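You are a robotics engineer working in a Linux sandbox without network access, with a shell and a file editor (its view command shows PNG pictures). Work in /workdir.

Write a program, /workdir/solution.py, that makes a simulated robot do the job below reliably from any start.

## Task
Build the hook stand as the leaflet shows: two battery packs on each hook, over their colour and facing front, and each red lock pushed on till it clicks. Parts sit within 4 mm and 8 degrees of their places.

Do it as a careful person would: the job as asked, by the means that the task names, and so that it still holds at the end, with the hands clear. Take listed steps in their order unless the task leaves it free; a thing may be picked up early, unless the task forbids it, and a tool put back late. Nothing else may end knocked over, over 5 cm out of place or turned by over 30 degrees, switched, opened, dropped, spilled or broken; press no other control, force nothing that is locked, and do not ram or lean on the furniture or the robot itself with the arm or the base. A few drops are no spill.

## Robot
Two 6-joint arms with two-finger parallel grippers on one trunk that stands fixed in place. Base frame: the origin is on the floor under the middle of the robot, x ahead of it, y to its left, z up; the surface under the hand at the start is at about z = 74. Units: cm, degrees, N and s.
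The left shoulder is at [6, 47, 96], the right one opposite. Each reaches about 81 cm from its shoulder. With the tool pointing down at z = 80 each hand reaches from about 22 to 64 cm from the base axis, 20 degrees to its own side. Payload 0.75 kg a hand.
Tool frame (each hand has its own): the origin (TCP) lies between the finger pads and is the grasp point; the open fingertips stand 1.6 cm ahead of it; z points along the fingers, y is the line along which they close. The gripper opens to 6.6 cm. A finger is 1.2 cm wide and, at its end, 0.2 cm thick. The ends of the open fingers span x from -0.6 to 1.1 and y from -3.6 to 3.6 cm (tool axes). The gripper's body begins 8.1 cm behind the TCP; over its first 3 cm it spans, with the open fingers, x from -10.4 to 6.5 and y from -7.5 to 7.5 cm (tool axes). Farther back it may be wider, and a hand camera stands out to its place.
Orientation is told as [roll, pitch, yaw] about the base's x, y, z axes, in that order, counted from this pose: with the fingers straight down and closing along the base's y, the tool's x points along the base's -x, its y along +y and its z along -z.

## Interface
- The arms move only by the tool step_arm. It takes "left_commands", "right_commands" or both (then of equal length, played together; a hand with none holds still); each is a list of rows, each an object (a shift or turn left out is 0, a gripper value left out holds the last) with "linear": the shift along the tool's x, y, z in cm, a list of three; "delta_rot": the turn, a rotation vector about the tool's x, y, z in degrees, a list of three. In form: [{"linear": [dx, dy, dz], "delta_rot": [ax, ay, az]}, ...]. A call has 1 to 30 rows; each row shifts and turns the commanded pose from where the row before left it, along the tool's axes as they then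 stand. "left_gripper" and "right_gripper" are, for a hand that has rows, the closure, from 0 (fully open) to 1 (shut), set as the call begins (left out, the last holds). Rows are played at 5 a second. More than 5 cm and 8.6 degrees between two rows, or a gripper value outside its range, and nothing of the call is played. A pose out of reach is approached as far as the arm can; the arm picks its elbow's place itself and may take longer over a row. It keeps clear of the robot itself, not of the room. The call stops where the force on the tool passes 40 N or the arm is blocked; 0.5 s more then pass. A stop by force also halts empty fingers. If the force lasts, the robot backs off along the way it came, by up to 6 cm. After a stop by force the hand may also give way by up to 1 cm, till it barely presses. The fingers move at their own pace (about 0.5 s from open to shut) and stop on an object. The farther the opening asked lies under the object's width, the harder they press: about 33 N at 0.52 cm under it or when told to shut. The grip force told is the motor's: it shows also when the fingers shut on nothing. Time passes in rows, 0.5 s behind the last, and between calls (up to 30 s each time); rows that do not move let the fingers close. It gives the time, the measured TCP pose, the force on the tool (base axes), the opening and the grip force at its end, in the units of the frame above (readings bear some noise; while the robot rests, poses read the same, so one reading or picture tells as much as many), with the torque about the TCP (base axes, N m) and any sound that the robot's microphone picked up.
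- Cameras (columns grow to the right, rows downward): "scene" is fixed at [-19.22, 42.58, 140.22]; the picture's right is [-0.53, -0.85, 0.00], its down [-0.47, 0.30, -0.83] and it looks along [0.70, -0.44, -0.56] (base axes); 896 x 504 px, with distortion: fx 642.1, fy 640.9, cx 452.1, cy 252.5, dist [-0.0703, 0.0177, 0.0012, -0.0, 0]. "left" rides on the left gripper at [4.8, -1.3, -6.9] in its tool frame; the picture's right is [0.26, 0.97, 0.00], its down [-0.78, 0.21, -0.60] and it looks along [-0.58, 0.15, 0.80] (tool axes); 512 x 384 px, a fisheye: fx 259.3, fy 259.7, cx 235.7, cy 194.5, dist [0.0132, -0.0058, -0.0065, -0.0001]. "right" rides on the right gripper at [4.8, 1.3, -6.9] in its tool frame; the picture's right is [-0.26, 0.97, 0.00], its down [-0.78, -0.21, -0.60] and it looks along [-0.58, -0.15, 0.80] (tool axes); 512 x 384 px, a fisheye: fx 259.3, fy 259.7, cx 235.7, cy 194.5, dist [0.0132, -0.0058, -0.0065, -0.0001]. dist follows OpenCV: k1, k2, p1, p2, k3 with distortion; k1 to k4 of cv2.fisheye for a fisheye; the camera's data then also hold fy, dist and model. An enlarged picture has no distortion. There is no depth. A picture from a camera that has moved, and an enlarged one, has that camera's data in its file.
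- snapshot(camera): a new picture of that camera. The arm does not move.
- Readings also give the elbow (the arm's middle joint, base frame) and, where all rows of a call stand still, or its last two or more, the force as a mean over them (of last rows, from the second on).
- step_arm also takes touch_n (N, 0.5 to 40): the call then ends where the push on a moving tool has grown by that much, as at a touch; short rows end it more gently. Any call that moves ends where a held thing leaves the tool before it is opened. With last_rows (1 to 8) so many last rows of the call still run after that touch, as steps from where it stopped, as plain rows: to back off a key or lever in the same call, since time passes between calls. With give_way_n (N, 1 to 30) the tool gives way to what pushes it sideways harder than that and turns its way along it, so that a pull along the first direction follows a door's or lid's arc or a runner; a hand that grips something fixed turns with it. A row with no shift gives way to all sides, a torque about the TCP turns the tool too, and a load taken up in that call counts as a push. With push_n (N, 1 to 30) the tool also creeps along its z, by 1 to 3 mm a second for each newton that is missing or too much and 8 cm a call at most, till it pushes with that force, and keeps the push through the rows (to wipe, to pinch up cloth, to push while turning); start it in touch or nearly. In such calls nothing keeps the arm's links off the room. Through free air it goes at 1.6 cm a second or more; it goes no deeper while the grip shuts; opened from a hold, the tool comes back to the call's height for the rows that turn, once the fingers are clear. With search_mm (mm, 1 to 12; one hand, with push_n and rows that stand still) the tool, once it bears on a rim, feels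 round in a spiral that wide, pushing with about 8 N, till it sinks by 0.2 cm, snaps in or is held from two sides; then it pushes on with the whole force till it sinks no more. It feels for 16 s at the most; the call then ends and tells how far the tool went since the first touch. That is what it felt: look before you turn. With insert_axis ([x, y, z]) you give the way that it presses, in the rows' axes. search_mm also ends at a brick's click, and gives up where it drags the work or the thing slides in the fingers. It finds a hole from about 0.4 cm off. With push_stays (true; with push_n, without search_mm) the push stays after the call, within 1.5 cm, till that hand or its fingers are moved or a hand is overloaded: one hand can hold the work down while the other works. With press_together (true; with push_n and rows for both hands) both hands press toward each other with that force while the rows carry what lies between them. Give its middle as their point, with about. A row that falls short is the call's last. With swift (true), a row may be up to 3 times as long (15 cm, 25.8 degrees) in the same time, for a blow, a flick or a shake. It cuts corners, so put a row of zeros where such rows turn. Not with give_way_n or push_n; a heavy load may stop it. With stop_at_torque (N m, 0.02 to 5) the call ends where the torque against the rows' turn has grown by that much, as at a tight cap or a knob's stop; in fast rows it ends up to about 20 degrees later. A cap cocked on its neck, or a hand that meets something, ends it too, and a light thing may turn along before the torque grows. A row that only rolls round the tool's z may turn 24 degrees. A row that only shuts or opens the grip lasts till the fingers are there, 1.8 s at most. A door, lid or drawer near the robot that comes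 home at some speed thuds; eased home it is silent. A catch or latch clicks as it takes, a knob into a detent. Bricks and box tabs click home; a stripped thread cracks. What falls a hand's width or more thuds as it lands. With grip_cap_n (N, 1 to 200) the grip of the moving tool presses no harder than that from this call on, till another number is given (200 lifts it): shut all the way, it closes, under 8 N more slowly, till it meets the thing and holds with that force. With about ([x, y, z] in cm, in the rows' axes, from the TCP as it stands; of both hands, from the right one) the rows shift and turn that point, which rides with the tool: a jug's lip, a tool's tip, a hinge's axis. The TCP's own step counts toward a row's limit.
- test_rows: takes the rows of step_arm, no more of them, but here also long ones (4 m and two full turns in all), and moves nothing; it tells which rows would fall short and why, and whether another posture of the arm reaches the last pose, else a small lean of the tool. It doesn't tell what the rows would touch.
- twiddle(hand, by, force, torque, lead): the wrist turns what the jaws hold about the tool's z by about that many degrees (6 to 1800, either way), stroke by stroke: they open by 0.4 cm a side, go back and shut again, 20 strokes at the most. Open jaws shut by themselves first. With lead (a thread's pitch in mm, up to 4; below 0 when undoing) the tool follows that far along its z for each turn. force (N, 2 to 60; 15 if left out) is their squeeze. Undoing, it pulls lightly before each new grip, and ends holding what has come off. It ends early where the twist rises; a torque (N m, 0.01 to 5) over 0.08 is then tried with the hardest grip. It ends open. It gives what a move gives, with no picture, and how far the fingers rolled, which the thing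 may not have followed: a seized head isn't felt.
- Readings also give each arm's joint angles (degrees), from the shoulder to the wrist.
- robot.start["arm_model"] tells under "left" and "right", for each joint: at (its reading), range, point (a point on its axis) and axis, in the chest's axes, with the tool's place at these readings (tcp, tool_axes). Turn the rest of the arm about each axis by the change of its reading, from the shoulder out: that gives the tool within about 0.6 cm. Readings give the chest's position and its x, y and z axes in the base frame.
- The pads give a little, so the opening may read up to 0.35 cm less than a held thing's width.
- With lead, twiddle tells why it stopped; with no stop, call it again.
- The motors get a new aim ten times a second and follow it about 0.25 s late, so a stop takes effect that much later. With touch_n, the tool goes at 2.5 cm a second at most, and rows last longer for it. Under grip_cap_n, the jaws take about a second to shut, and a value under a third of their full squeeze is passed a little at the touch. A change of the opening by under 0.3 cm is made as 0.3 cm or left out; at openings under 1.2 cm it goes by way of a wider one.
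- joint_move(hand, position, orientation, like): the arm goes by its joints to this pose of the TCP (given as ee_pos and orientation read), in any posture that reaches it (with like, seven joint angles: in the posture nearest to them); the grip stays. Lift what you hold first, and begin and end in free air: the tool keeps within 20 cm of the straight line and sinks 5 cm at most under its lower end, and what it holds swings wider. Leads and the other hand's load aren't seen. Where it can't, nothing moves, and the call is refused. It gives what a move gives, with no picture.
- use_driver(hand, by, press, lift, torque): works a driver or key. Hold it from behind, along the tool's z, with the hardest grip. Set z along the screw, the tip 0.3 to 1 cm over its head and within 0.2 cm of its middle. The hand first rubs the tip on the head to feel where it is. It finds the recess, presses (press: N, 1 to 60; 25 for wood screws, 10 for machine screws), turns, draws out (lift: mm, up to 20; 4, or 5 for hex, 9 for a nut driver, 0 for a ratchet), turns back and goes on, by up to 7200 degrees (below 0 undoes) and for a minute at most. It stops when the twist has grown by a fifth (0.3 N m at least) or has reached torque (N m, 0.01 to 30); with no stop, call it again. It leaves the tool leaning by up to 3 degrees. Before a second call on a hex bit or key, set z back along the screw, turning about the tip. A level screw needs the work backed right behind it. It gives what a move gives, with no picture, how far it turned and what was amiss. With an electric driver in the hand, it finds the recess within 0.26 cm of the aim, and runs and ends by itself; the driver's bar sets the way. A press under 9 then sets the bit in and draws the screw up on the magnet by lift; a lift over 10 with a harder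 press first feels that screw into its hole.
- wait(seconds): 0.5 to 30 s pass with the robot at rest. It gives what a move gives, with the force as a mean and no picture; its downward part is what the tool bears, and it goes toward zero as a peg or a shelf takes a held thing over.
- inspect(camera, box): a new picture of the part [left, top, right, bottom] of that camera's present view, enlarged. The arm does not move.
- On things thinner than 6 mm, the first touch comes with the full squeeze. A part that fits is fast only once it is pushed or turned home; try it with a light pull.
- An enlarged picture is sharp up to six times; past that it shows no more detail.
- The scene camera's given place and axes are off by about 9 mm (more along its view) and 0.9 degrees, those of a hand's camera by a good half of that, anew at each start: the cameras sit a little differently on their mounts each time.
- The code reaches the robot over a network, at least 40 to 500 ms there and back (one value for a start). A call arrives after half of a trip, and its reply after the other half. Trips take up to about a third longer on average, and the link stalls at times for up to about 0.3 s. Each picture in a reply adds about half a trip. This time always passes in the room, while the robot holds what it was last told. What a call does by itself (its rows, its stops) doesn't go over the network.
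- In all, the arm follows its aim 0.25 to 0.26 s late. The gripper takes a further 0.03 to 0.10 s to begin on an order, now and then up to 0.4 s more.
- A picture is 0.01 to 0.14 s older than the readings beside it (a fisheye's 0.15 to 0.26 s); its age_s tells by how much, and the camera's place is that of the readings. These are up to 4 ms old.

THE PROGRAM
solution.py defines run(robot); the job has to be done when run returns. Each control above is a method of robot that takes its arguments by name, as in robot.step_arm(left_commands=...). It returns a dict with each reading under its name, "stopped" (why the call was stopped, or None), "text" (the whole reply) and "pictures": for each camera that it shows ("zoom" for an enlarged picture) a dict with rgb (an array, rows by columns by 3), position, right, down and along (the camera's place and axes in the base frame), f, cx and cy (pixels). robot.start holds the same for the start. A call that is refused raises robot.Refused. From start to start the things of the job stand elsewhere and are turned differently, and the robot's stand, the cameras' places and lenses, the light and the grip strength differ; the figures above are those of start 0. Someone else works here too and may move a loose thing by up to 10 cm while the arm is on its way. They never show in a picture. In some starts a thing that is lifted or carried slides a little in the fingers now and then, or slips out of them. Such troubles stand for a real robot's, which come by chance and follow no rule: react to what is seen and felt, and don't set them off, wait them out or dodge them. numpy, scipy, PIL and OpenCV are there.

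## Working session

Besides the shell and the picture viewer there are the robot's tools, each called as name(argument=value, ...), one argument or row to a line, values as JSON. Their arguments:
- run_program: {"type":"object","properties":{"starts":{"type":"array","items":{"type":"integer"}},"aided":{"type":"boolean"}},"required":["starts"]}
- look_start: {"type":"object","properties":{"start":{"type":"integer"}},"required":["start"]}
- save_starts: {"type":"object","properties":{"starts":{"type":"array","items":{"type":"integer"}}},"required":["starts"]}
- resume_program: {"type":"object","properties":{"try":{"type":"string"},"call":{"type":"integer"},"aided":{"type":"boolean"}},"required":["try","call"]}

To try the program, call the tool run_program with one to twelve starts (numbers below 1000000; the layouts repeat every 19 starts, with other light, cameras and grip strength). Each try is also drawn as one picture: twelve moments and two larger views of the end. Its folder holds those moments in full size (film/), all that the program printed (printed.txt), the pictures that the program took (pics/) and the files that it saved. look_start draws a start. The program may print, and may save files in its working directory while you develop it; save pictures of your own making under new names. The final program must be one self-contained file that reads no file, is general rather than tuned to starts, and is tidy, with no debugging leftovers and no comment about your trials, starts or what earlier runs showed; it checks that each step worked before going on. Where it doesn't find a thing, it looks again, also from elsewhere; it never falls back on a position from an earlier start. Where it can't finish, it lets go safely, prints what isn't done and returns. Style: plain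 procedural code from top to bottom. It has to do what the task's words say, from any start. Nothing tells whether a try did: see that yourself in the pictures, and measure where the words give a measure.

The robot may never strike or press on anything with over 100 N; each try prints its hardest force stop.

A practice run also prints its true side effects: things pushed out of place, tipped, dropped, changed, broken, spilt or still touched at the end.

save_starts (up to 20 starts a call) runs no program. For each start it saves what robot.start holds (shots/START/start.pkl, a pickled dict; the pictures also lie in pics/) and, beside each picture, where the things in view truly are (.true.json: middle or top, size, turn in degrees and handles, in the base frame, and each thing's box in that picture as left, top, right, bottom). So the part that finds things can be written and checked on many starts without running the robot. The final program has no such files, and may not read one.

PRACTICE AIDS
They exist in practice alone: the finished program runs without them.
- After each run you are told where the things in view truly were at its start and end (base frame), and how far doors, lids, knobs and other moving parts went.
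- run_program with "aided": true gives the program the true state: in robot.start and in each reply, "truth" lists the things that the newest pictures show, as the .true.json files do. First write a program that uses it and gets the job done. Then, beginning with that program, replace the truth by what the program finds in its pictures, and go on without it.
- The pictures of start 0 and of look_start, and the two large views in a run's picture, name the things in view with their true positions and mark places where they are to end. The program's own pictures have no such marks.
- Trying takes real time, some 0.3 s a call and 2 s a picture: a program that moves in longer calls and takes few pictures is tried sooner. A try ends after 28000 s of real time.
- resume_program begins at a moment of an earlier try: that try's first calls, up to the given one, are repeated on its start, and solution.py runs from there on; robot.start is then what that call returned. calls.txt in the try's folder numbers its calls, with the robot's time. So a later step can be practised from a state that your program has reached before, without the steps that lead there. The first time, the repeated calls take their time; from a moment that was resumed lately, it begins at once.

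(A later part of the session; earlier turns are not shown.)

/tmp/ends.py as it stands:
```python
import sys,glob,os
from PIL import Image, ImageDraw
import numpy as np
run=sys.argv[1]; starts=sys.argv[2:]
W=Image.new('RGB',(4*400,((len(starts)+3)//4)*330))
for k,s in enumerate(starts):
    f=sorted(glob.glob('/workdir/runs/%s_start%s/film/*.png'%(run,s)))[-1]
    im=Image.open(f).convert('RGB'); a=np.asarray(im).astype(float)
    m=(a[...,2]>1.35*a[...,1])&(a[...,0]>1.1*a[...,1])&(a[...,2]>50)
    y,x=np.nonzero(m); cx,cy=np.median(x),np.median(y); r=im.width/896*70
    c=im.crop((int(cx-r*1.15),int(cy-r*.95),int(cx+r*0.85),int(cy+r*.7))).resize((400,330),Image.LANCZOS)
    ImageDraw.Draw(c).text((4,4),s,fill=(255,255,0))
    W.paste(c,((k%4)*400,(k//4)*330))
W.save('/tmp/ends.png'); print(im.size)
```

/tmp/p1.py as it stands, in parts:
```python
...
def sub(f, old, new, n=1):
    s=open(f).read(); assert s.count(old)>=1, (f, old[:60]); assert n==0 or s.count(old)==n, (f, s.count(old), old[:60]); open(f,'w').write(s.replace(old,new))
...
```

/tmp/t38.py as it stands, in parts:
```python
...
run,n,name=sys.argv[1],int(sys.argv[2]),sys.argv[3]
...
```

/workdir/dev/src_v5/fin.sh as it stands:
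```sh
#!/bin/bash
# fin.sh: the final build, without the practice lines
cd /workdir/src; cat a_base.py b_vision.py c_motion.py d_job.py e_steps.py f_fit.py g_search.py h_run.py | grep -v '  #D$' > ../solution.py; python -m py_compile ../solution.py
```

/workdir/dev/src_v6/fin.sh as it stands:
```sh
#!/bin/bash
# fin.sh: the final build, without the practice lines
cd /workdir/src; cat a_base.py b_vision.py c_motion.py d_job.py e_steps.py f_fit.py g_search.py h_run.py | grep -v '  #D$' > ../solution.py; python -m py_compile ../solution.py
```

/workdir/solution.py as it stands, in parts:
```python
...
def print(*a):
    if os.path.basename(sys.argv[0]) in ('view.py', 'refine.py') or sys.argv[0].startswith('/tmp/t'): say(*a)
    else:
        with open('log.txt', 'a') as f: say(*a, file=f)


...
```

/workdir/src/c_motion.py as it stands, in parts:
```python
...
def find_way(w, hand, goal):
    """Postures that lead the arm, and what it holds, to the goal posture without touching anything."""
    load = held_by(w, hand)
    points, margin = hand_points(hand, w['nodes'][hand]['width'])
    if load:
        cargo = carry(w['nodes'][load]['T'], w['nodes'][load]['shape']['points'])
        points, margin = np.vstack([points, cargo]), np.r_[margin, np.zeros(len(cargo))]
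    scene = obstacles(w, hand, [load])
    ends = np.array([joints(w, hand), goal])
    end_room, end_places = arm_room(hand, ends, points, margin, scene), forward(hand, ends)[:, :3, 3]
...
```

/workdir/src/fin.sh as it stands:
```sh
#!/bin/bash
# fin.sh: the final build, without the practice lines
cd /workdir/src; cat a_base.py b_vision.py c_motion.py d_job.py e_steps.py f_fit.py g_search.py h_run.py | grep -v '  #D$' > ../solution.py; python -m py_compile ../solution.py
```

run_program(
  starts=[209,210,211,212,213,214,215,216,217,218,219,220],
)

```text
start 209: the program ran to its end; ended at 1914 s after 1186 calls; force stops 0; side effects: none; picture: runs/029_start209/film.png
truly, at the start (base frame, cm): notched crossbar middle [35.8, -5.0, 76.3], turned -90.0 degrees; display hook middle [55.3, -27.2, 79.5], turned -90.0 degrees; battery pack middle [59.3, 34.5, 79.5], turned -90.0 degrees; battery pack middle [48.3, 17.3, 79.5], turned -90.0 degrees; display hook middle [55.3, -33.0, 79.5], turned -90.0 degrees; battery pack middle [59.3, 25.9, 79.5], turned -90.0 degrees; battery pack middle [37.3, 34.5, 79.5], turned -90.0 degrees; display hook middle [55.3, -38.8, 79.5], turned -90.0 degrees; battery pack middle [48.3, 25.9, 79.5], turned -90.0 degrees; battery pack middle [37.3, 17.3, 79.5], turned -90.0 degrees; display hook middle [55.3, -44.6, 79.5], turned -90.0 degrees; battery pack middle [59.3, 17.3, 79.5], turned -90.0 degrees; battery pack middle [48.3, 34.5, 79.5], turned -90.0 degrees; stop lock middle [42.3, -27.2, 75.7], turned -90.0 degrees; stop lock middle [42.3, -33.0, 75.7], turned -90.0 degrees; stop lock middle [42.3, -38.8, 75.7], turned -90.0 degrees
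truly, at the end (base frame, cm): notched crossbar middle [55.6, -4.9, 90.9], turned -90.0 degrees; display hook middle [51.6, 6.2, 90.9], turned -90.0 degrees; battery pack middle [50.3, 6.2, 86.4], turned -90.0 degrees; battery pack middle [52.6, 6.2, 86.4], turned -90.0 degrees; display hook middle [51.6, -1.1, 90.9], turned -90.0 degrees; battery pack middle [50.2, -1.1, 86.4], turned -90.0 degrees; battery pack middle [52.6, -1.1, 86.4], turned -90.0 degrees; display hook middle [51.6, -8.5, 90.9], turned -90.0 degrees; battery pack middle [50.1, -8.5, 86.4], turned -90.0 degrees; battery pack middle [52.6, -8.5, 86.4], turned -90.0 degrees; display hook middle [51.6, -15.9, 90.9], turned -90.0 degrees; battery pack middle [50.3, -15.9, 86.4], turned -90.0 degrees; battery pack middle [52.6, -15.9, 86.4], turned -90.0 degrees; stop lock middle [46.8, 6.2, 90.2], turned 90.0 degrees; stop lock middle [46.8, -1.1, 90.2], turned -90.0 degrees; stop lock middle [46.8, -8.5, 90.2], turned -90.0 degrees
The hook stand is built.
 [c1186 p579 2062s cpu365]

start 210: the program ran to its end; ended at 1841 s after 1100 calls; force stops 0; side effects: none; picture: runs/029_start210/film.png
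truly, at the start (base frame, cm): notched crossbar middle [35.8, 4.4, 76.3], turned -90.0 degrees; display hook middle [55.2, -12.2, 79.4], turned -90.0 degrees; battery pack middle [59.3, 49.5, 79.5], turned -90.0 degrees; battery pack middle [48.3, 32.3, 79.5], turned -90.0 degrees; display hook middle [55.3, -18.0, 79.5], turned -90.0 degrees; battery pack middle [59.3, 40.9, 79.5], turned -90.0 degrees; battery pack middle [37.3, 49.5, 79.5], turned -90.0 degrees; display hook middle [55.2, -23.8, 79.4], turned -90.0 degrees; battery pack middle [48.3, 40.9, 79.5], turned -90.0 degrees; battery pack middle [37.3, 32.3, 79.5], turned -90.0 degrees; display hook middle [55.3, -29.6, 79.5], turned -90.0 degrees; battery pack middle [59.3, 32.3, 79.5], turned -90.0 degrees; battery pack middle [48.3, 49.5, 79.5], turned -90.0 degrees; stop lock middle [42.3, -12.2, 75.7], turned -90.0 degrees; stop lock middle [42.3, -18.0, 75.7], turned -90.0 degrees; stop lock middle [42.3, -23.8, 75.7], turned -90.0 degrees
truly, at the end (base frame, cm): notched crossbar middle [55.6, 10.0, 90.9], turned -90.0 degrees; display hook middle [51.6, 21.1, 90.9], turned -90.0 degrees; battery pack middle [50.2, 21.1, 86.4], turned -90.0 degrees; battery pack middle [52.7, 21.1, 86.4], turned -90.0 degrees; display hook middle [51.6, 13.6, 90.9], turned -90.0 degrees; battery pack middle [50.1, 13.6, 86.4], turned -90.0 degrees; battery pack middle [52.5, 13.5, 86.4], turned -90.0 degrees; display hook middle [51.6, 6.2, 90.9], turned -90.0 degrees; battery pack middle [50.2, 6.2, 86.4], turned -90.0 degrees; battery pack middle [52.8, 6.2, 86.4], turned -90.0 degrees; display hook middle [51.6, -1.0, 90.9], turned -90.0 degrees; battery pack middle [50.2, -1.0, 86.4], turned -90.0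 degrees; battery pack middle [52.6, -1.0, 86.4], turned -90.0 degrees; stop lock middle [46.8, 21.1, 90.2], turned 90.0 degrees; stop lock middle [46.8, 13.6, 90.2], turned 90.0 degrees; stop lock middle [46.8, 6.2, 90.2], turned 90.0 degrees
The hook stand is built.
 [c1100 p530 1936s cpu327]

start 211: the program ran to its end; ended at 1663 s after 1072 calls; force stops 0; side effects: none; picture: runs/029_start211/film.png
truly, at the start (base frame, cm): notched crossbar middle [40.8, 0.0, 76.3], turned -90.0 degrees; display hook middle [60.3, -22.2, 79.5], turned -90.0 degrees; battery pack middle [64.3, 39.5, 79.5], turned -90.0 degrees; battery pack middle [53.3, 22.3, 79.5], turned -90.0 degrees; display hook middle [60.3, -28.0, 79.5], turned -90.0 degrees; battery pack middle [64.3, 30.9, 79.5], turned -90.0 degrees; battery pack middle [42.3, 39.5, 79.5], turned -90.0 degrees; display hook middle [60.3, -33.8, 79.5], turned -90.0 degrees; battery pack middle [53.3, 30.9, 79.5], turned -90.0 degrees; battery pack middle [42.3, 22.3, 79.5], turned -90.0 degrees; display hook middle [60.3, -39.6, 79.5], turned -90.0 degrees; battery pack middle [64.3, 22.3, 79.5], turned -90.0 degrees; battery pack middle [53.3, 39.5, 79.5], turned -90.0 degrees; stop lock middle [47.3, -22.2, 75.7], turned -90.0 degrees; stop lock middle [47.3, -28.0, 75.7], turned -90.0 degrees; stop lock middle [47.3, -33.8, 75.7], turned -90.0 degrees
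truly, at the end (base frame, cm): notched crossbar middle [60.6, 0.1, 90.9], turned -90.0 degrees; display hook middle [56.5, 11.2, 90.9], turned -90.0 degrees; battery pack middle [55.3, 11.2, 86.4], turned -90.0 degrees; battery pack middle [57.6, 11.2, 86.4], turned -90.0 degrees; display hook middle [56.5, 3.9, 90.9], turned -90.0 degrees; battery pack middle [55.2, 3.9, 86.4], turned -90.0 degrees; battery pack middle [57.6, 3.9, 86.4], turned -90.0 degrees; display hook middle [56.5, -3.5, 90.9], turned -90.0 degrees; battery pack middle [55.0, -3.5, 86.4], turned -90.0 degrees; battery pack middle [57.5, -3.5, 86.4], turned -90.0 degrees; display hook middle [56.5, -11.1, 90.9], turned -90.0 degrees; battery pack middle [55.1, -11.1, 86.4], turned -90.0 degrees; battery pack middle [57.6, -11.1, 86.4], turned -90.0 degrees; stop lock middle [51.8, 11.2, 90.2], turned 89.0 degrees; stop lock middle [51.8, 3.9, 90.2], turned 87.0 degrees; stop lock middle [51.8, -3.5, 90.2], turned -90.0 degrees
The hook stand is built.
 [c1072 p516 1867s cpu352]

start 212: the program ran to its end; ended at 2109 s after 1078 calls; force stops 0; side effects: none; picture: runs/029_start212/film.png
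truly, at the start (base frame, cm): notched crossbar middle [38.7, -15.8, 76.3], turned 93.0 degrees; display hook middle [60.3, -27.2, 79.5], turned -90.0 degrees; battery pack middle [64.3, 34.5, 79.5], turned -90.0 degrees; battery pack middle [53.3, 17.3, 79.5], turned -90.0 degrees; display hook middle [60.3, -33.0, 79.5], turned -90.0 degrees; battery pack middle [64.3, 25.9, 79.5], turned -90.0 degrees; battery pack middle [42.3, 34.5, 79.5], turned -90.0 degrees; display hook middle [60.3, -38.8, 79.5], turned -90.0 degrees; battery pack middle [53.3, 25.9, 79.5], turned -90.0 degrees; battery pack middle [42.3, 17.3, 79.5], turned -90.0 degrees; display hook middle [60.3, -44.6, 79.5], turned -90.0 degrees; battery pack middle [64.3, 17.3, 79.5], turned -90.0 degrees; battery pack middle [53.3, 34.5, 79.5], turned -90.0 degrees; stop lock middle [47.3, -27.2, 75.7], turned -90.0 degrees; stop lock middle [47.3, -33.0, 75.7], turned -90.0 degrees; stop lock middle [47.3, -38.8, 75.7], turned -90.0 degrees
truly, at the end (base frame, cm): notched crossbar middle [60.6, -4.9, 90.9], turned 90.0 degrees; display hook middle [56.5, 6.1, 90.9], turned -90.0 degrees; battery pack middle [55.2, 6.1, 86.4], turned -90.0 degrees; battery pack middle [57.5, 6.1, 86.4], turned -90.0 degrees; display hook middle [56.5, -1.1, 90.9], turned -90.0 degrees; battery pack middle [55.2, -1.1, 86.4], turned -90.0 degrees; battery pack middle [57.7, -1.1, 86.4], turned -90.0 degrees; display hook middle [56.5, -8.5, 90.9], turned -90.0 degrees; battery pack middle [55.2, -8.5, 86.4], turned -90.0 degrees; battery pack middle [57.6, -8.5, 86.4], turned -90.0 degrees; display hook middle [56.6, -16.1, 90.9], turned -90.0 degrees; battery pack middle [55.1, -16.1, 86.4], turned -90.0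 degrees; battery pack middle [57.5, -16.1, 86.4], turned -90.0 degrees; stop lock middle [51.8, 6.1, 90.2], turned -89.0 degrees; stop lock middle [51.8, -1.1, 90.2], turned -90.0 degrees; stop lock middle [51.8, -8.5, 90.2], turned -90.0 degrees
The hook stand is built.
 [c1078 p525 2071s cpu286]

start 213: the program ran to its end; ended at 1818 s after 1123 calls; force stops 0; side effects: none; picture: runs/029_start213/film.png
truly, at the start (base frame, cm): notched crossbar middle [31.7, -14.9, 76.3], turned 97.0 degrees; display hook middle [55.3, -22.2, 79.5], turned -90.0 degrees; battery pack middle [59.3, 39.5, 79.5], turned -90.0 degrees; battery pack middle [48.3, 22.3, 79.5], turned -90.0 degrees; display hook middle [55.3, -28.0, 79.5], turned -90.0 degrees; battery pack middle [59.3, 30.9, 79.5], turned -90.0 degrees; battery pack middle [37.3, 39.5, 79.5], turned -90.0 degrees; display hook middle [55.3, -33.8, 79.5], turned -90.0 degrees; battery pack middle [48.3, 30.9, 79.5], turned -90.0 degrees; battery pack middle [37.3, 22.3, 79.5], turned -90.0 degrees; display hook middle [55.3, -39.6, 79.5], turned -90.0 degrees; battery pack middle [59.3, 22.3, 79.5], turned -90.0 degrees; battery pack middle [48.3, 39.5, 79.5], turned -90.0 degrees; stop lock middle [42.3, -22.2, 75.7], turned -90.0 degrees; stop lock middle [42.3, -28.0, 75.7], turned -90.0 degrees; stop lock middle [42.3, -33.8, 75.7], turned -90.0 degrees
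truly, at the end (base frame, cm): notched crossbar middle [55.6, 0.0, 90.9], turned -90.0 degrees; display hook middle [51.5, 11.0, 90.9], turned -90.0 degrees; battery pack middle [50.2, 11.0, 86.4], turned -90.0 degrees; battery pack middle [52.6, 11.0, 86.4], turned -90.0 degrees; display hook middle [51.5, 3.8, 90.9], turned -90.0 degrees; battery pack middle [50.2, 3.8, 86.4], turned -90.0 degrees; battery pack middle [52.6, 3.8, 86.4], turned -90.0 degrees; display hook middle [51.5, -3.6, 90.9], turned -90.0 degrees; battery pack middle [50.2, -3.6, 86.4], turned -90.0 degrees; battery pack middle [52.4, -3.6, 86.4], turned -90.0 degrees; display hook middle [51.5, -11.1, 90.9], turned -90.0 degrees; battery pack middle [50.1, -11.1, 86.4], turned -90.0 degrees; battery pack middle [52.5, -11.1, 86.4], turned -90.0 degrees; stop lock middle [46.8, 11.0, 90.2], turned 90.0 degrees; stop lock middle [46.8, 3.8, 90.2], turned 90.0 degrees; stop lock middle [46.8, -3.6, 90.2], turned -90.0 degrees
The hook stand is built.
 [c1123 p545 1943s cpu288]

start 214: the program ran to its end; ended at 1771 s after 1098 calls; force stops 0; side effects: none; picture: runs/029_start214/film.png
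truly, at the start (base frame, cm): notched crossbar middle [40.8, 5.0, 76.3], turned -90.0 degrees; display hook middle [60.3, -17.2, 79.5], turned -90.0 degrees; battery pack middle [64.3, 44.5, 79.5], turned -90.0 degrees; battery pack middle [53.3, 27.3, 79.5], turned -90.0 degrees; display hook middle [60.3, -23.0, 79.5], turned -90.0 degrees; battery pack middle [64.3, 35.9, 79.5], turned -90.0 degrees; battery pack middle [42.3, 44.5, 79.5], turned -90.0 degrees; display hook middle [60.3, -28.8, 79.5], turned -90.0 degrees; battery pack middle [53.3, 35.9, 79.5], turned -90.0 degrees; battery pack middle [42.3, 27.3, 79.5], turned -90.0 degrees; display hook middle [60.3, -34.6, 79.5], turned -90.0 degrees; battery pack middle [64.3, 27.3, 79.5], turned -90.0 degrees; battery pack middle [53.3, 44.5, 79.5], turned -90.0 degrees; stop lock middle [47.3, -17.2, 75.7], turned -90.0 degrees; stop lock middle [47.3, -23.0, 75.7], turned -90.0 degrees; stop lock middle [47.3, -28.8, 75.7], turned -90.0 degrees
truly, at the end (base frame, cm): notched crossbar middle [60.5, 4.9, 90.9], turned -90.0 degrees; display hook middle [56.5, 16.0, 90.9], turned -90.0 degrees; battery pack middle [55.1, 16.0, 86.4], turned -90.0 degrees; battery pack middle [57.6, 16.0, 86.4], turned -90.0 degrees; display hook middle [56.5, 8.6, 90.9], turned -90.0 degrees; battery pack middle [55.1, 8.6, 86.4], turned -90.0 degrees; battery pack middle [57.5, 8.6, 86.4], turned -90.0 degrees; display hook middle [56.5, 1.2, 90.9], turned -90.0 degrees; battery pack middle [55.1, 1.2, 86.4], turned -90.0 degrees; battery pack middle [57.6, 1.2, 86.4], turned -90.0 degrees; display hook middle [56.5, -6.2, 90.9], turned -90.0 degrees; battery pack middle [55.2, -6.2, 86.4], turned -90.0 degrees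; battery pack middle [57.5, -6.2, 86.4], turned -90.0 degrees; stop lock middle [51.7, 16.0, 90.2], turned 90.0 degrees; stop lock middle [51.7, 8.6, 90.2], turned 90.0 degrees; stop lock middle [51.7, 1.2, 90.2], turned -90.0 degrees
The hook stand is built.
 [c1098 p525 1914s cpu312]

start 215: the program ran to its end; ended at 1801 s after 1103 calls; force stops 0; side effects: none; picture: runs/029_start215/film.png
truly, at the start (base frame, cm): notched crossbar middle [31.7, -12.1, 76.3], turned 81.0 degrees; display hook middle [55.3, -22.2, 79.5], turned -90.0 degrees; battery pack middle [59.3, 39.5, 79.5], turned -90.0 degrees; battery pack middle [48.3, 22.3, 79.5], turned -90.0 degrees; display hook middle [55.3, -28.0, 79.5], turned -90.0 degrees; battery pack middle [59.3, 30.9, 79.5], turned -90.0 degrees; battery pack middle [37.3, 39.5, 79.5], turned -90.0 degrees; display hook middle [55.3, -33.8, 79.5], turned -90.0 degrees; battery pack middle [48.3, 30.9, 79.5], turned -90.0 degrees; battery pack middle [37.3, 22.3, 79.5], turned -90.0 degrees; display hook middle [55.3, -39.6, 79.5], turned -90.0 degrees; battery pack middle [59.3, 22.3, 79.5], turned -90.0 degrees; battery pack middle [48.3, 39.5, 79.5], turned -90.0 degrees; stop lock middle [42.3, -22.2, 75.7], turned -90.0 degrees; stop lock middle [42.3, -28.0, 75.7], turned -90.0 degrees; stop lock middle [42.3, -33.8, 75.7], turned -90.0 degrees
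truly, at the end (base frame, cm): notched crossbar middle [55.7, 0.2, 90.9], turned 90.0 degrees; display hook middle [51.6, 11.2, 90.9], turned -90.0 degrees; battery pack middle [50.3, 11.2, 86.4], turned -90.0 degrees; battery pack middle [52.7, 11.2, 86.4], turned -90.0 degrees; display hook middle [51.6, 3.8, 90.9], turned -90.0 degrees; battery pack middle [50.3, 3.8, 86.4], turned -90.0 degrees; battery pack middle [52.7, 3.8, 86.4], turned -90.0 degrees; display hook middle [51.6, -3.4, 90.9], turned -90.0 degrees; battery pack middle [50.2, -3.4, 86.4], turned -90.0 degrees; battery pack middle [52.6, -3.4, 86.4], turned -90.0 degrees; display hook middle [51.6, -10.9, 90.9], turned -90.0 degrees; battery pack middle [50.4, -10.8, 86.4], turned -90.0 degrees; battery pack middle [52.8, -10.9, 86.4], turned -90.0 degrees; stop lock middle [46.9, 11.2, 90.2], turned 90.0 degrees; stop lock middle [46.9, 3.8, 90.2], turned 90.0 degrees; stop lock middle [46.9, -3.4, 90.2], turned -90.0 degrees
The hook stand is built.
 [c1103 p537 1948s cpu334]

start 216: the program ran to its end; ended at 1607 s after 1045 calls; force stops 0; side effects: none; picture: runs/029_start216/film.png
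truly, at the start (base frame, cm): notched crossbar middle [33.3, -0.2, 76.3], turned 86.0 degrees; display hook middle [55.3, -17.2, 79.5], turned -90.0 degrees; battery pack middle [59.3, 44.5, 79.5], turned -90.0 degrees; battery pack middle [48.3, 27.3, 79.5], turned -90.0 degrees; display hook middle [55.3, -23.0, 79.5], turned -90.0 degrees; battery pack middle [59.3, 37.5, 79.5], turned -90.0 degrees; battery pack middle [37.3, 44.5, 79.5], turned -90.0 degrees; display hook middle [55.3, -28.8, 79.5], turned -90.0 degrees; battery pack middle [48.3, 35.9, 79.5], turned -90.0 degrees; battery pack middle [37.3, 27.3, 79.5], turned -90.0 degrees; display hook middle [55.3, -34.6, 79.5], turned -90.0 degrees; battery pack middle [59.3, 27.3, 79.5], turned -90.0 degrees; battery pack middle [48.3, 44.5, 79.5], turned -90.0 degrees; stop lock middle [42.3, -17.2, 75.7], turned -90.0 degrees; stop lock middle [42.3, -23.0, 75.7], turned -90.0 degrees; stop lock middle [42.3, -28.8, 75.7], turned -90.0 degrees
truly, at the end (base frame, cm): notched crossbar middle [55.6, 5.1, 90.9], turned 90.0 degrees; display hook middle [51.5, 16.4, 90.9], turned -90.0 degrees; battery pack middle [50.2, 16.4, 86.4], turned -90.0 degrees; battery pack middle [52.6, 16.4, 86.4], turned -90.0 degrees; display hook middle [51.5, 8.9, 90.9], turned -90.0 degrees; battery pack middle [50.1, 8.9, 86.4], turned -90.0 degrees; battery pack middle [52.5, 8.9, 86.4], turned -90.0 degrees; display hook middle [51.5, 1.6, 90.9], turned -90.0 degrees; battery pack middle [50.1, 1.6, 86.4], turned -90.0 degrees; battery pack middle [52.5, 1.6, 86.4], turned -90.0 degrees; display hook middle [51.5, -5.8, 90.9], turned -90.0 degrees; battery pack middle [50.1, -5.8, 86.4], turned -90.0 degrees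; battery pack middle [52.5, -5.8, 86.4], turned -90.0 degrees; stop lock middle [46.8, 16.4, 90.2], turned 90.0 degrees; stop lock middle [46.8, 8.9, 90.2], turned 90.0 degrees; stop lock middle [46.8, 1.6, 90.2], turned -90.0 degrees
The hook stand is built.
 [c1045 p516 1809s cpu295]

start 217: the program ran to its end; ended at 1736 s after 1083 calls; force stops 0; side effects: none; picture: runs/029_start217/film.png
truly, at the start (base frame, cm): notched crossbar middle [33.5, -18.5, 74.8], turned -101.0 degrees; display hook middle [60.3, -32.2, 79.5], turned -90.0 degrees; battery pack middle [64.3, 29.5, 79.5], turned -90.0 degrees; battery pack middle [53.3, 12.3, 79.5], turned -90.0 degrees; display hook middle [60.3, -38.0, 79.5], turned -90.0 degrees; battery pack middle [64.3, 20.9, 79.5], turned -90.0 degrees; battery pack middle [42.3, 29.5, 79.5], turned -90.0 degrees; display hook middle [60.3, -43.8, 79.5], turned -90.0 degrees; battery pack middle [53.3, 20.9, 79.5], turned -90.0 degrees; battery pack middle [42.3, 12.3, 79.5], turned -90.0 degrees; display hook middle [60.3, -49.6, 79.5], turned -90.0 degrees; battery pack middle [64.3, 12.3, 79.5], turned -90.0 degrees; battery pack middle [53.3, 29.5, 79.5], turned -90.0 degrees; stop lock middle [47.3, -32.2, 75.7], turned -90.0 degrees; stop lock middle [47.3, -38.0, 75.7], turned -90.0 degrees; stop lock middle [47.3, -43.8, 75.7], turned -90.0 degrees
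truly, at the end (base frame, cm): notched crossbar middle [60.7, -10.0, 90.9], turned 90.0 degrees; display hook middle [56.7, 1.2, 90.9], turned -90.0 degrees; battery pack middle [55.3, 1.2, 86.4], turned -90.0 degrees; battery pack middle [57.8, 1.2, 86.4], turned -90.0 degrees; display hook middle [56.6, -6.2, 90.9], turned -90.0 degrees; battery pack middle [55.4, -6.2, 86.4], turned -90.0 degrees; battery pack middle [57.8, -6.2, 86.4], turned -90.0 degrees; display hook middle [56.6, -13.7, 90.9], turned -90.0 degrees; battery pack middle [55.3, -13.7, 86.4], turned -90.0 degrees; battery pack middle [57.8, -13.7, 86.4], turned -90.0 degrees; display hook middle [56.6, -21.1, 90.9], turned -90.0 degrees; battery pack middle [55.3, -21.1, 86.4], turned -90.0 degrees; battery pack middle [57.6, -21.1, 86.4], turned -90.0 degrees; stop lock middle [51.9, 1.2, 90.2], turned -90.0 degrees; stop lock middle [51.9, -6.2, 90.2], turned -90.0 degrees; stop lock middle [51.9, -13.7, 90.2], turned -90.0 degrees
The hook stand is built.
 [c1083 p535 1911s cpu332]

start 218: the program ran to its end; ended at 1672 s after 1057 calls; force stops 0; side effects: none; picture: runs/029_start218/film.png
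truly, at the start (base frame, cm): notched crossbar middle [61.3, -9.4, 75.5], turned -89.0 degrees; display hook middle [50.3, -22.2, 79.5], turned -90.0 degrees; battery pack middle [54.3, 39.5, 79.5], turned -90.0 degrees; battery pack middle [43.3, 22.3, 79.5], turned -90.0 degrees; display hook middle [50.3, -28.0, 79.5], turned -90.0 degrees; battery pack middle [54.3, 30.9, 79.5], turned -90.0 degrees; battery pack middle [32.3, 39.5, 79.5], turned -90.0 degrees; display hook middle [50.3, -33.8, 79.5], turned -90.0 degrees; battery pack middle [43.3, 30.9, 79.5], turned -90.0 degrees; battery pack middle [32.3, 22.3, 79.5], turned -90.0 degrees; display hook middle [50.3, -39.6, 79.5], turned -90.0 degrees; battery pack middle [54.3, 22.3, 79.5], turned -90.0 degrees; battery pack middle [43.3, 39.5, 79.5], turned -90.0 degrees; stop lock middle [37.3, -22.2, 75.7], turned -90.0 degrees; stop lock middle [37.3, -28.0, 75.7], turned -90.0 degrees; stop lock middle [37.3, -33.8, 75.7], turned -90.0 degrees
truly, at the end (base frame, cm): notched crossbar middle [50.6, 0.0, 90.9], turned -90.0 degrees; display hook middle [46.6, 11.0, 90.9], turned -90.0 degrees; battery pack middle [45.3, 11.0, 86.4], turned -90.0 degrees; battery pack middle [47.6, 11.0, 86.4], turned -90.0 degrees; display hook middle [46.6, 3.8, 90.9], turned -90.0 degrees; battery pack middle [45.2, 3.8, 86.4], turned -90.0 degrees; battery pack middle [47.6, 3.8, 86.4], turned -90.0 degrees; display hook middle [46.6, -3.6, 90.9], turned -90.0 degrees; battery pack middle [45.2, -3.6, 86.4], turned -90.0 degrees; battery pack middle [47.7, -3.6, 86.4], turned -90.0 degrees; display hook middle [46.6, -11.1, 90.9], turned -90.0 degrees; battery pack middle [45.3, -11.0, 86.4], turned -90.0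 degrees; battery pack middle [47.6, -11.0, 86.4], turned -90.0 degrees; stop lock middle [41.8, 11.0, 90.2], turned 90.0 degrees; stop lock middle [41.8, 3.8, 90.2], turned 90.0 degrees; stop lock middle [41.8, -3.6, 90.2], turned -90.0 degrees
The hook stand is built.
 [c1057 p519 1863s cpu317]

start 219: the program ran to its end; ended at 1920 s after 1088 calls; force stops 0; side effects: none; picture: runs/029_start219/film.png
truly, at the start (base frame, cm): notched crossbar middle [37.6, 2.3, 76.3], turned 95.0 degrees; display hook middle [60.3, -12.2, 79.5], turned -90.0 degrees; battery pack middle [64.3, 49.5, 79.5], turned -90.0 degrees; battery pack middle [53.3, 32.3, 79.5], turned -90.0 degrees; display hook middle [60.3, -18.0, 79.5], turned -90.0 degrees; battery pack middle [64.3, 40.9, 79.5], turned -90.0 degrees; battery pack middle [42.3, 49.5, 79.5], turned -90.0 degrees; display hook middle [60.3, -23.8, 79.5], turned -90.0 degrees; battery pack middle [53.3, 40.9, 79.5], turned -90.0 degrees; battery pack middle [42.3, 32.3, 79.5], turned -90.0 degrees; display hook middle [60.3, -29.6, 79.5], turned -90.0 degrees; battery pack middle [64.3, 32.3, 79.5], turned -90.0 degrees; battery pack middle [53.3, 49.5, 79.5], turned -90.0 degrees; stop lock middle [47.3, -12.2, 75.7], turned -90.0 degrees; stop lock middle [47.3, -18.0, 75.7], turned -90.0 degrees; stop lock middle [47.3, -23.8, 75.7], turned -90.0 degrees
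truly, at the end (base frame, cm): notched crossbar middle [60.6, 10.2, 90.9], turned 90.0 degrees; display hook middle [56.6, 21.3, 90.9], turned -90.0 degrees; battery pack middle [55.2, 21.3, 86.4], turned -90.0 degrees; battery pack middle [57.6, 21.3, 86.4], turned -90.0 degrees; display hook middle [56.6, 13.8, 90.9], turned -90.0 degrees; battery pack middle [55.3, 13.8, 86.4], turned -90.0 degrees; battery pack middle [57.6, 13.8, 86.4], turned -90.0 degrees; display hook middle [56.6, 6.6, 90.9], turned -90.0 degrees; battery pack middle [55.2, 6.6, 86.4], turned -90.0 degrees; battery pack middle [57.6, 6.6, 86.4], turned -90.0 degrees; display hook middle [56.6, -0.8, 90.9], turned -90.0 degrees; battery pack middle [55.1, -0.8, 86.4], turned -90.0 degrees; battery pack middle [57.6, -0.8, 86.4], turned -90.0 degrees; stop lock middle [51.8, 21.3, 90.2], turned 90.0 degrees; stop lock middle [51.8, 13.8, 90.2], turned 90.0 degrees; stop lock middle [51.8, 6.6, 90.2], turned 90.0 degrees
The hook stand is built.
 [c1088 p540 2076s cpu330]

start 220: the program ran to its end; ended at 1632 s after 1068 calls; force stops 0; side effects: none; picture: runs/029_start220/film.png
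truly, at the start (base frame, cm): notched crossbar middle [30.8, -5.0, 76.3], turned -90.0 degrees; display hook middle [50.3, -27.2, 79.5], turned -90.0 degrees; battery pack middle [54.3, 34.5, 79.5], turned -90.0 degrees; battery pack middle [43.3, 17.3, 79.5], turned -90.0 degrees; display hook middle [50.3, -33.0, 79.5], turned -90.0 degrees; battery pack middle [54.3, 25.9, 79.5], turned -90.0 degrees; battery pack middle [32.3, 34.5, 79.5], turned -90.0 degrees; display hook middle [50.3, -38.8, 79.5], turned -90.0 degrees; battery pack middle [43.3, 25.9, 79.5], turned -90.0 degrees; battery pack middle [32.3, 17.3, 79.5], turned -90.0 degrees; display hook middle [50.3, -44.6, 79.5], turned -90.0 degrees; battery pack middle [54.3, 17.3, 79.5], turned -90.0 degrees; battery pack middle [43.3, 34.5, 79.5], turned -90.0 degrees; stop lock middle [37.3, -27.2, 75.7], turned -90.0 degrees; stop lock middle [37.3, -33.0, 75.7], turned -90.0 degrees; stop lock middle [37.3, -38.8, 75.7], turned -90.0 degrees
truly, at the end (base frame, cm): notched crossbar middle [50.6, -4.9, 90.9], turned -90.0 degrees; display hook middle [46.5, 6.3, 90.9], turned -90.0 degrees; battery pack middle [45.0, 6.3, 86.4], turned -90.0 degrees; battery pack middle [47.5, 6.3, 86.4], turned -90.0 degrees; display hook middle [46.5, -1.1, 90.9], turned -90.0 degrees; battery pack middle [45.1, -1.1, 86.4], turned -90.0 degrees; battery pack middle [47.6, -1.1, 86.4], turned -90.0 degrees; display hook middle [46.5, -8.5, 90.9], turned -90.0 degrees; battery pack middle [45.3, -8.5, 86.4], turned -90.0 degrees; battery pack middle [47.5, -8.5, 86.4], turned -90.0 degrees; display hook middle [46.5, -16.0, 90.9], turned -90.0 degrees; battery pack middle [45.3, -16.0, 86.4], turned -90.0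 degrees; battery pack middle [47.6, -16.0, 86.4], turned -90.0 degrees; stop lock middle [41.7, 6.3, 90.2], turned 90.0 degrees; stop lock middle [41.7, -1.1, 90.2], turned -90.0 degrees; stop lock middle [41.7, -8.5, 90.2], turned -90.0 degrees
The hook stand is built.
 [c1068 p524 1814s cpu323]
```

```bash
cd /workdir; cp -r src dev/src_v7; for s in 209 210 211 212 213 214 215 216 217 218 219 220; do echo "-- $s snaps $(grep -c 'snap' runs/029_start$s/log.txt)"; grep -h "SETBACK\|^found\|tamped\|heard.*\(thud\|crack\)" runs/029_start$s/log.txt | sed -e 's/ z \[[^]]*\]//; s/ [0-9]*s cpu[0-9]*//; s/  */ /g' | cut -c1-130; done; python /tmp/ends.py 029 209 210 211 212 213 214 215 216 217 218 219 220
```

```text
-- 209 snaps 4
found crossbar on kit at [36.27 -4.72 76.32] x [ 1. -0. 0.1] None [c34 p14]
SETBACK the right arm stopped: stopped in row 21 (right hand): the held thing left the tool; the commanded pose is now the measure
found purple pack 1 on kit at [ 40.58 -12.6 76.49] x [ 0.1 0. -1. ] None [c443 p218]
SETBACK the left arm stopped: stopped in row 4 (left hand): the held thing left the tool; the commanded pose is now the measured o
found teal pack 2 on kit at [53.72 35.17 77.47] x [-0. 0. 1.] None [c594 p300]
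SETBACK the right arm stopped: stopped in row 30 (right hand): the held thing left the tool; the commanded pose is now the measure
found purple pack 2 on kit at [42.33 1.38 76.57] x [ 0.2 0. -1. ] None [c765 p391]
-- 210 snaps 4
found crossbar on kit at [35.9 4.49 76.19] x [-1. 0. 0.] None [c34 p14]
SETBACK the left arm stopped: stopped in row 13 (left hand): the held thing left the tool; the commanded pose is now the measured 
found lock 1 on kit at [40.9 21.11 75.92] x [-1. -0. -0.] None [c782 p404]
-- 211 snaps 4
found crossbar on kit at [41.21 0.17 76.37] x [1. 0. 0.1] None [c34 p14]
-- 212 snaps 4
found crossbar on kit at [ 38.08 -15.5 76.28] x [-1. -0.1 -0. ] None [c34 p14]
SETBACK the lock 1 is not where it was thought to be [c775 p401] [2.78, 3.7]
found lock 1 on kit at [ 56.49 -26.84 75.74] x [ 1. -0. 0.] None [c786 p408]
-- 213 snaps 4
found crossbar on kit at [ 31.53 -14.73 76.22] x [-1. -0.1 -0. ] None [c35 p14]
SETBACK the right arm cannot go straight there [c147 p67] [6.6, 0.33]
found hook 1 on right at [43.76 -0.53 81.25] x [ 1. -0.1 0.2] None [c159 p75]
-- 214 snaps 4
found crossbar on kit at [40.61 4.98 76.29] x [1. 0. 0.] None [c34 p14]
-- 215 snaps 4
found crossbar on kit at [ 32.16 -12. 76.18] x [-1. 0.2 -0. ] None [c34 p14]
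-- 216 snaps 4
found crossbar on kit at [33.45 0.08 76.44] x [-1. 0.1 0. ] None [c35 p14]
SETBACK the lock 1 is not where it was thought to be [c726 p383] [3.6, 3.71]
found lock 1 on kit at [ 48.54 -16.9 75.88] x [ 1. -0. 0.] None [c736 p390]
-- 217 snaps 4
found crossbar on kit at [ 33.18 -18.91 74.85] x [ 0.2 -0. -1. ] None [c34 p14]
SETBACK the right arm stopped: right hand out of reach, approached as far as the arm can [c655 p343] [6.57, 6.6]
found purple pack 2 on kit at [53.74 20.06 79.71] x [ 1. -0. 0.] None [c667 p350]
-- 218 snaps 4
found crossbar on kit at [62.15 -9.24 75.72] x [-1. -0. -0.1] None [c58 p26]
-- 219 snaps 4
found crossbar on kit at [37.78 1.83 76.44] x [-1. -0.1 -0. ] None [c34 p14]
-- 220 snaps 4
found crossbar on kit at [30.93 -5.26 76.36] x [ 1. -0. 0.] None [c34 p14]
SETBACK the left arm stopped: stopped in row 6 (left hand): the held thing left the tool; the commanded pose is now the measured o
found orange pack 1 on kit at [40.6 27.01 78.41] x [ 0.7 -0. -0.7] None [c359 p181]
(640, 400)
```

View /tmp/ends.png

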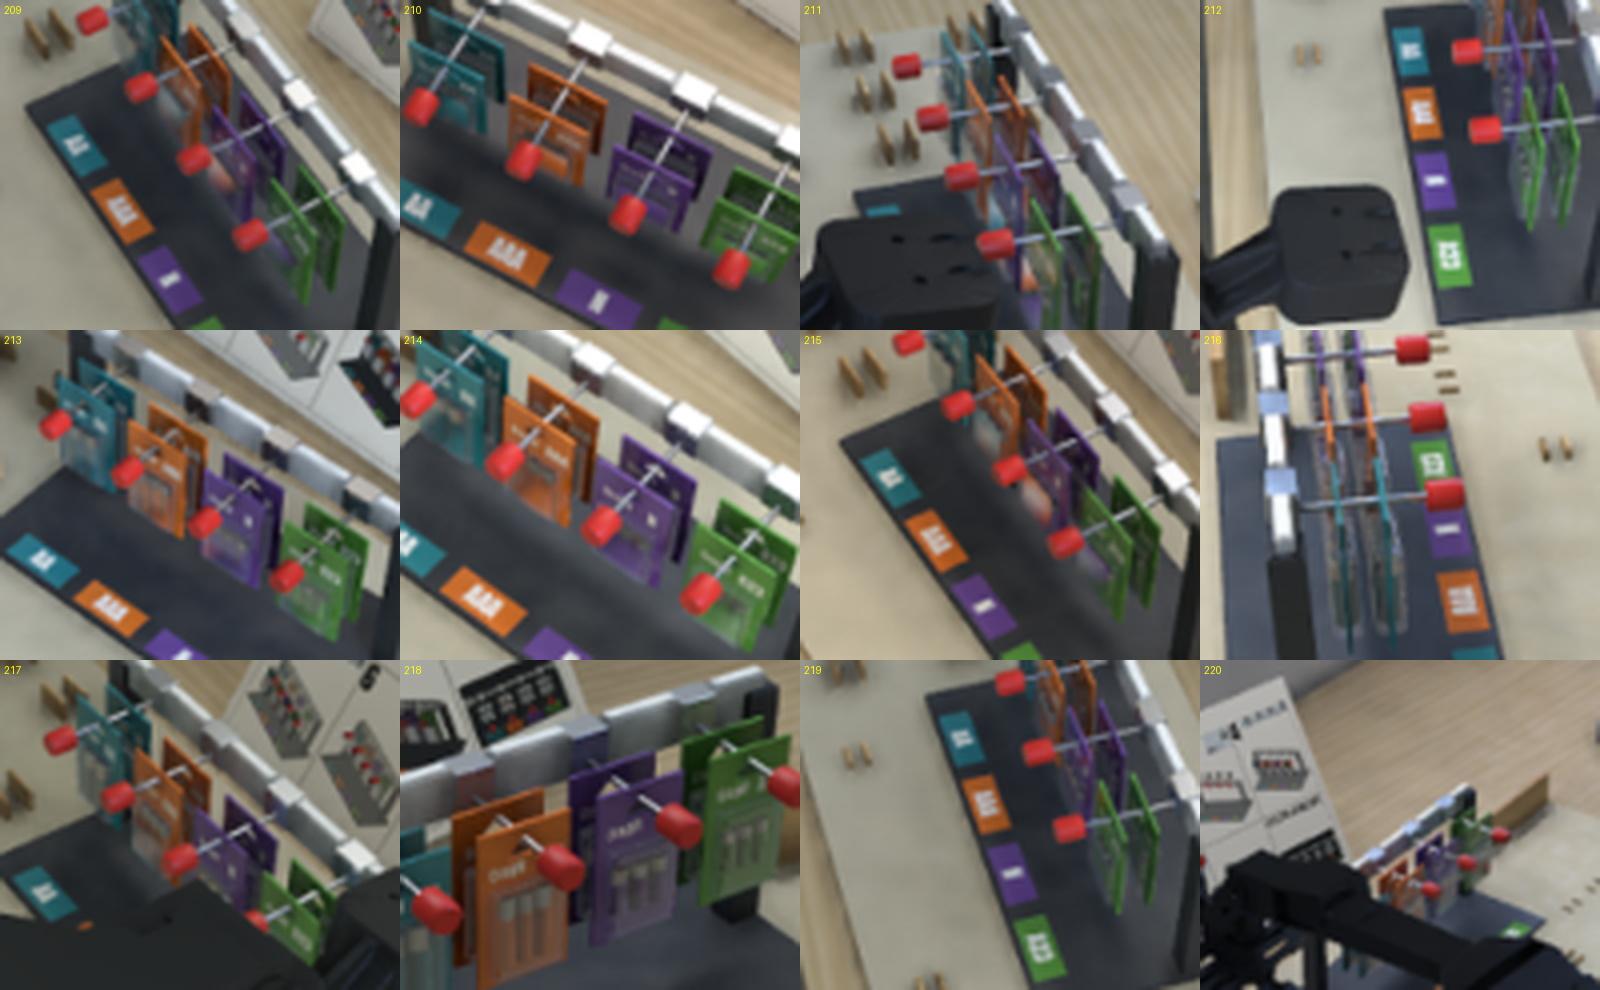

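```bash
cd /workdir; grep -n -B7 -A8 "cannot go straight" runs/029_start213/log.txt | cut -c1-220; echo; grep -n -B6 -A2 "SETBACK" runs/029_start217/log.txt | cut -c1-260; sed -n 140,149p runs/029_start213/calls.txt | cut -c1-200; sed -n 648,656p runs/029_start217/calls.txt | cut -c1-200
```

```text
10-final [-0.   -0.48  0.01 -0.01  0.04  0.  ] 0.94
11-== crossbar [c83 p39 133s cpu18]
12-plan hook 1 4.9 r pt[-7.4,0,-1.4] z[0.7,0.3,-0.6] y[0,0.9,0.4] width 4.34 [c83 p39 134s cpu19]
13-plan hook 1 4.4 r pt[-7.4,0,-1.4] z[0.7,0.3,-0.6] y[0,0.9,0.4] width 0.33 [c100 p46 158s cpu20]
14-   jump hook 1 p56 [ -2.4  -10.2   -3.84  -0.4   -0.38   1.37] 0.83
15-entered [-0.2  -0.42  1.32 -0.04 -0.42  1.24]
16-entered [-0.03 -0.11  0.89  0.02 -0.11  0.85]
17:SETBACK the right arm cannot go straight there [c147 p67 227s cpu26] [6.6, 0.33]
18-== setback hook 1 [c147 p67 227s cpu26]
19-search hook 1 [c151 p69 236s cpu27]
20-   patch 0 3 0.63 [-161.55   12.35  -32.2    -7.31   -1.18    6.51] 2 [c155 p72 246s cpu30]
21-   identify hook 1 5.4 0.80 5.4 0.80 [-43.6   -5.54 -10.46  -7.72  -0.22   7.77]
22-found hook 1 on right at [43.76 -0.53 81.25] x [ 1.  -0.1  0.2] z [-0.   0.7  0.7] None [c159 p75 270s cpu45]
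23-plan hook 1 4.0 r pt[-7.4,0,-1.4] z[0.4,0.5,-0.7] y[0,0.8,0.6] width 0.29 [c159 p75 270s cpu45]
24-entered [-0.05 -0.02  0.32 -0.03 -0.02  0.28]
25-placed [-0.14  0.12  0.02  0.01  0.08  0.05]

72-entered [0.03 0.1  0.02]
73-placed [ 0.07 -0.12  0.07  0.12  0.01  0.06]
74-final [ 0.13 -0.08  0.09  0.09  0.03  0.01] 0.96
75-== orange pack 2 [c651 p343 1092s cpu213]
76-plan purple pack 2 6.2 l pt[0,1.8,2.8] z[0,-0.7,-0.7] y[1,0,0] > r pt[0,0,-1.7] z[1,0,-0.3] y[0,1,0] @[46,0,84] width 6.57 [c651 p343 1093s cpu215]
77-   [call 653 step_arm] ["right hand out of reach, approached as far as the arm can: row 2 (row 2: the arm can't take that pose from this posture; short by 2.3 cm and 5.0 degrees)"]
78:SETBACK the right arm stopped: right hand out of reach, approached as far as the arm can [c655 p343 1098s cpu215] [6.57, 6.6]
79-== setback purple pack 2 [c655 p343 1098s cpu215]
80-search purple pack 2 [c661 p346 1109s cpu217]
140 235.4 s step_arm
141 238.1 s step_arm
142 240.0 s step_arm
143 241.9 s step_arm
144 242.1 s inspect
145 242.3 s inspect
146 242.6 s inspect
147 246.0 s step_arm
148 251.4 s step_arm
149 255.2 s step_arm
648 1026.8 s step_arm
649 1027.0 s inspect
650 1027.2 s inspect
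651 1027.4 s inspect
652 1036.7 s step_arm
653 1037.9 s step_arm
654 1038.8 s joint_move
655 1039.6 s joint_move
656 1044.5 s step_arm
```

```bash
cd /workdir/src; python - <<'EOF'
exec(open('/tmp/p1.py').read())
sub('c_motion.py','''    """Postures that lead the arm, and what it holds, to the goal posture without touching anything."""''','''    """Postures that lead the arm to the goal posture without touching anything; a load is kept low if it can be."""''')
EOF
./fin.sh; cd ..; grep -n "def hazard" solution.py; sed -n "$(grep -n 'def hazard' solution.py | cut -d: -f1),$(grep -n '^def travel' solution.py | cut -d: -f1)p" solution.py; grep -n "print(\|open(\|DBG\|stamp\|checkpoint\|#D\|truth" solution.py; wc -l solution.py; awk 'length>150' solution.py | wc -l; python -m pyflakes solution.py 2>&1 | head; python - <<'EOF'
import ast,re
s=open('/workdir/solution.py').read(); t=ast.parse(s)
names=[n.name for n in t.body if isinstance(n,ast.FunctionDef)]+[x.id for n in t.body if isinstance(n,ast.Assign) for tt in n.targets for x in ast.walk(tt) if isinstance(x,ast.Name)]
print('unused:',[n for n in names if len(re.findall(r'\b%s\b'%n,s))<2])
EOF
cp solution.py dev/solution_run030.py
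```

```text
853:def hazard(points):
def hazard(points):
    """From 0 to 1: how readily a part that slips at these points (kit's frame) falls behind the stand or off the table."""
    scatter = 1 + 0.45 * points[..., 2].clip(0)
    return scatter ** 2 / (scatter ** 2 + np.minimum(points[..., 0] + 29, -points[..., 0]).clip(0) ** 2)


def stopovers(w, hand, ends, middle, count=1200):
    """Postures between two ends, many of them with the load, which has this middle, low over the open board."""
    kit = where(w, 'kit')
    first, last = carry(inv(kit) @ forward(hand, ends), middle[None])[:, 0]
    turn, shift, spread = RANDOM.uniform(-0.2, 1.2, (3, count, 1)).clip(0, 1)
    places = first + shift * (last - first)
    places += RANDOM.uniform(-0.4, 1.2, (count, 3)).clip(-0.2, 1) * ([-15, 0, 4] - places) * [1, 0, 1]
    places = carry(kit, places + RANDOM.normal(size=(count, 3)) * (1.5 + 3 * spread))
    q = ends[0] + turn * (ends[1] - ends[0]) + RANDOM.normal(size=(count, 6)) * 25 * spread
    for _ in range(6):
        tools = forward(hand, q)
        q[:, :3] = inverse(hand, pose(0.7 * (places - carry(tools, middle[None])[:, 0])) @ tools)[:, :3]
    return q[reachable(q, np.array([5, 4, 8, 4, 3, 4]))]


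def safest_route(w, hand, stops, middle, is_clear):
    """The clear route by way of these postures, from the first to the second, on which a slip would do least harm."""
    lines = np.linspace(stops[:, None], stops, 5)
    places = carry(inv(where(w, 'kit')) @ forward(hand, lines), middle[None])[..., 0, :]
    lengths = np.maximum(norm(np.diff(places, axis=0), axis=-1), np.abs(lines[1] - lines[0]).max(-1) / 2)
    costs, known = 1.5 + (lengths * (0.15 + 0.008 * lengths + hazard((places[:-1] + places[1:]) / 2))).sum(0), {}
    while len(known) < 700:
        route, onward = [0], dijkstra(costs, indices=1, return_predecessors=True)[1]
        while route[-1] != 1 and onward[route[-1]] >= 0:
            route.append(onward[route[-1]])
        for a, b in zip(route, route[1:]):
            if (a, b) not in known:
                known[a, b] = is_clear(stops[a], stops[b])
            if not known[a, b]:
                costs[a, b] = costs[b, a] = np.inf
                break
        else:
            return stops[route] if route[-1] == 1 else None
    return None


def find_way(w, hand, goal):
    """Postures that lead the arm to the goal posture without touching anything; a load is kept low if it can be."""
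    load = held_by(w, hand)
    points, margin = hand_points(hand, w['nodes'][hand]['width'])
    if load:
        cargo = carry(w['nodes'][load]['T'], w['nodes'][load]['shape']['points'])
        points, margin = np.vstack([points, cargo]), np.r_[margin, np.zeros(len(cargo))]
    scene = obstacles(w, hand, [load])
    ends = np.array([joints(w, hand), goal])
    end_room, end_places = arm_room(hand, ends, points, margin, scene), forward(hand, ends)[:, :3, 3]

    def has_room(q, room):
        away = norm(forward(hand, q)[:, None, :3, 3] - end_places, axis=2)
        return arm_room(hand, q, points, margin, scene) >= np.minimum((np.minimum(end_room, 1.0) - 0.25 + 0.15 * away).min(1), room)

    def is_clear(a, b, room=1.3):
        q = np.linspace(a, b, 2 * len(joint_line(hand, a, b)) + 1)
        return all(has_room(q[k::4], room).all() for k in range(min(4, len(q))))

    def by_way_of(stops):
        return np.vstack([np.vstack([joint_line(hand, a, b), b]) for a, b in zip(stops, stops[1:])])

    for room in (1.8, 1.6, 1.3) if load else ():
        stops = stopovers(w, hand, ends, cargo.mean(0))
        stops = np.vstack([ends, stops[has_room(stops, room + 0.15)][:150]])
        route = safest_route(w, hand, stops, cargo.mean(0), lambda a, b: is_clear(a, b, room))
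        if route is not None:
            return by_way_of(route)
    if is_clear(*ends):
        return joint_line(hand, *ends)
    trees = [[[ends[0]]], [[ends[1]]]]
    for trial in range(900):
        side, size = trial % 2, min(4 + trial * 0.6, 35)
        branch = trees[side][RANDOM.choice([RANDOM.integers(len(trees[side])), -1]) if trial > 50 else 0]
        tool = forward(hand, branch[-1])
        if trial > 50 and tool[2, 3] < BOARD_TOP + 22 and RANDOM.random() < 0.6:
            shift = RANDOM.normal((0, 0, 3), 1.2) if RANDOM.random() < 0.4 else RANDOM.normal((-1, 2 * SIDE[hand], 2), 3)
            q = inverse(hand, pose(shift) @ backed_off(tool, RANDOM.uniform(0, 2)))
        else:
            jump = RANDOM.normal(size=6) * [0.5, 0.5, 0.7, 1, 0.7, 1] - [0, 0.8, 0, 0, 0, 0]
            q = branch[-1] + size * jump + RANDOM.uniform(0, 0.4) * (ends[1 - side] - branch[-1])
        q = np.clip(q, LOWEST + [5, 5, 17, 8, 10, 8], HIGHEST - [5, 4, 5, 8, 5, 8])
        if is_clear(branch[-1], q):
            trees[side].append(branch + [q])
            for other in [trees[1 - side][0]] + trees[1 - side][1:][-3:]:
                if is_clear(q, other[-1]):
                    return by_way_of((branch + [q] + other[::-1])[::1 - 2 * side])
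    raise Setback('the %s arm finds no free way' % hand)


def travel(w, hand, goal, **options):
2324:            print('While clearing the hands: %s.' % setback)
2333:        print('Stopping, since %s.' % setback)
2336:    print('Not done: %s.' % ', '.join(undone) if undone else 'The hook stand is built.')
2336 solution.py
0
python3.13: No module named pyflakes
unused: ['run']
```

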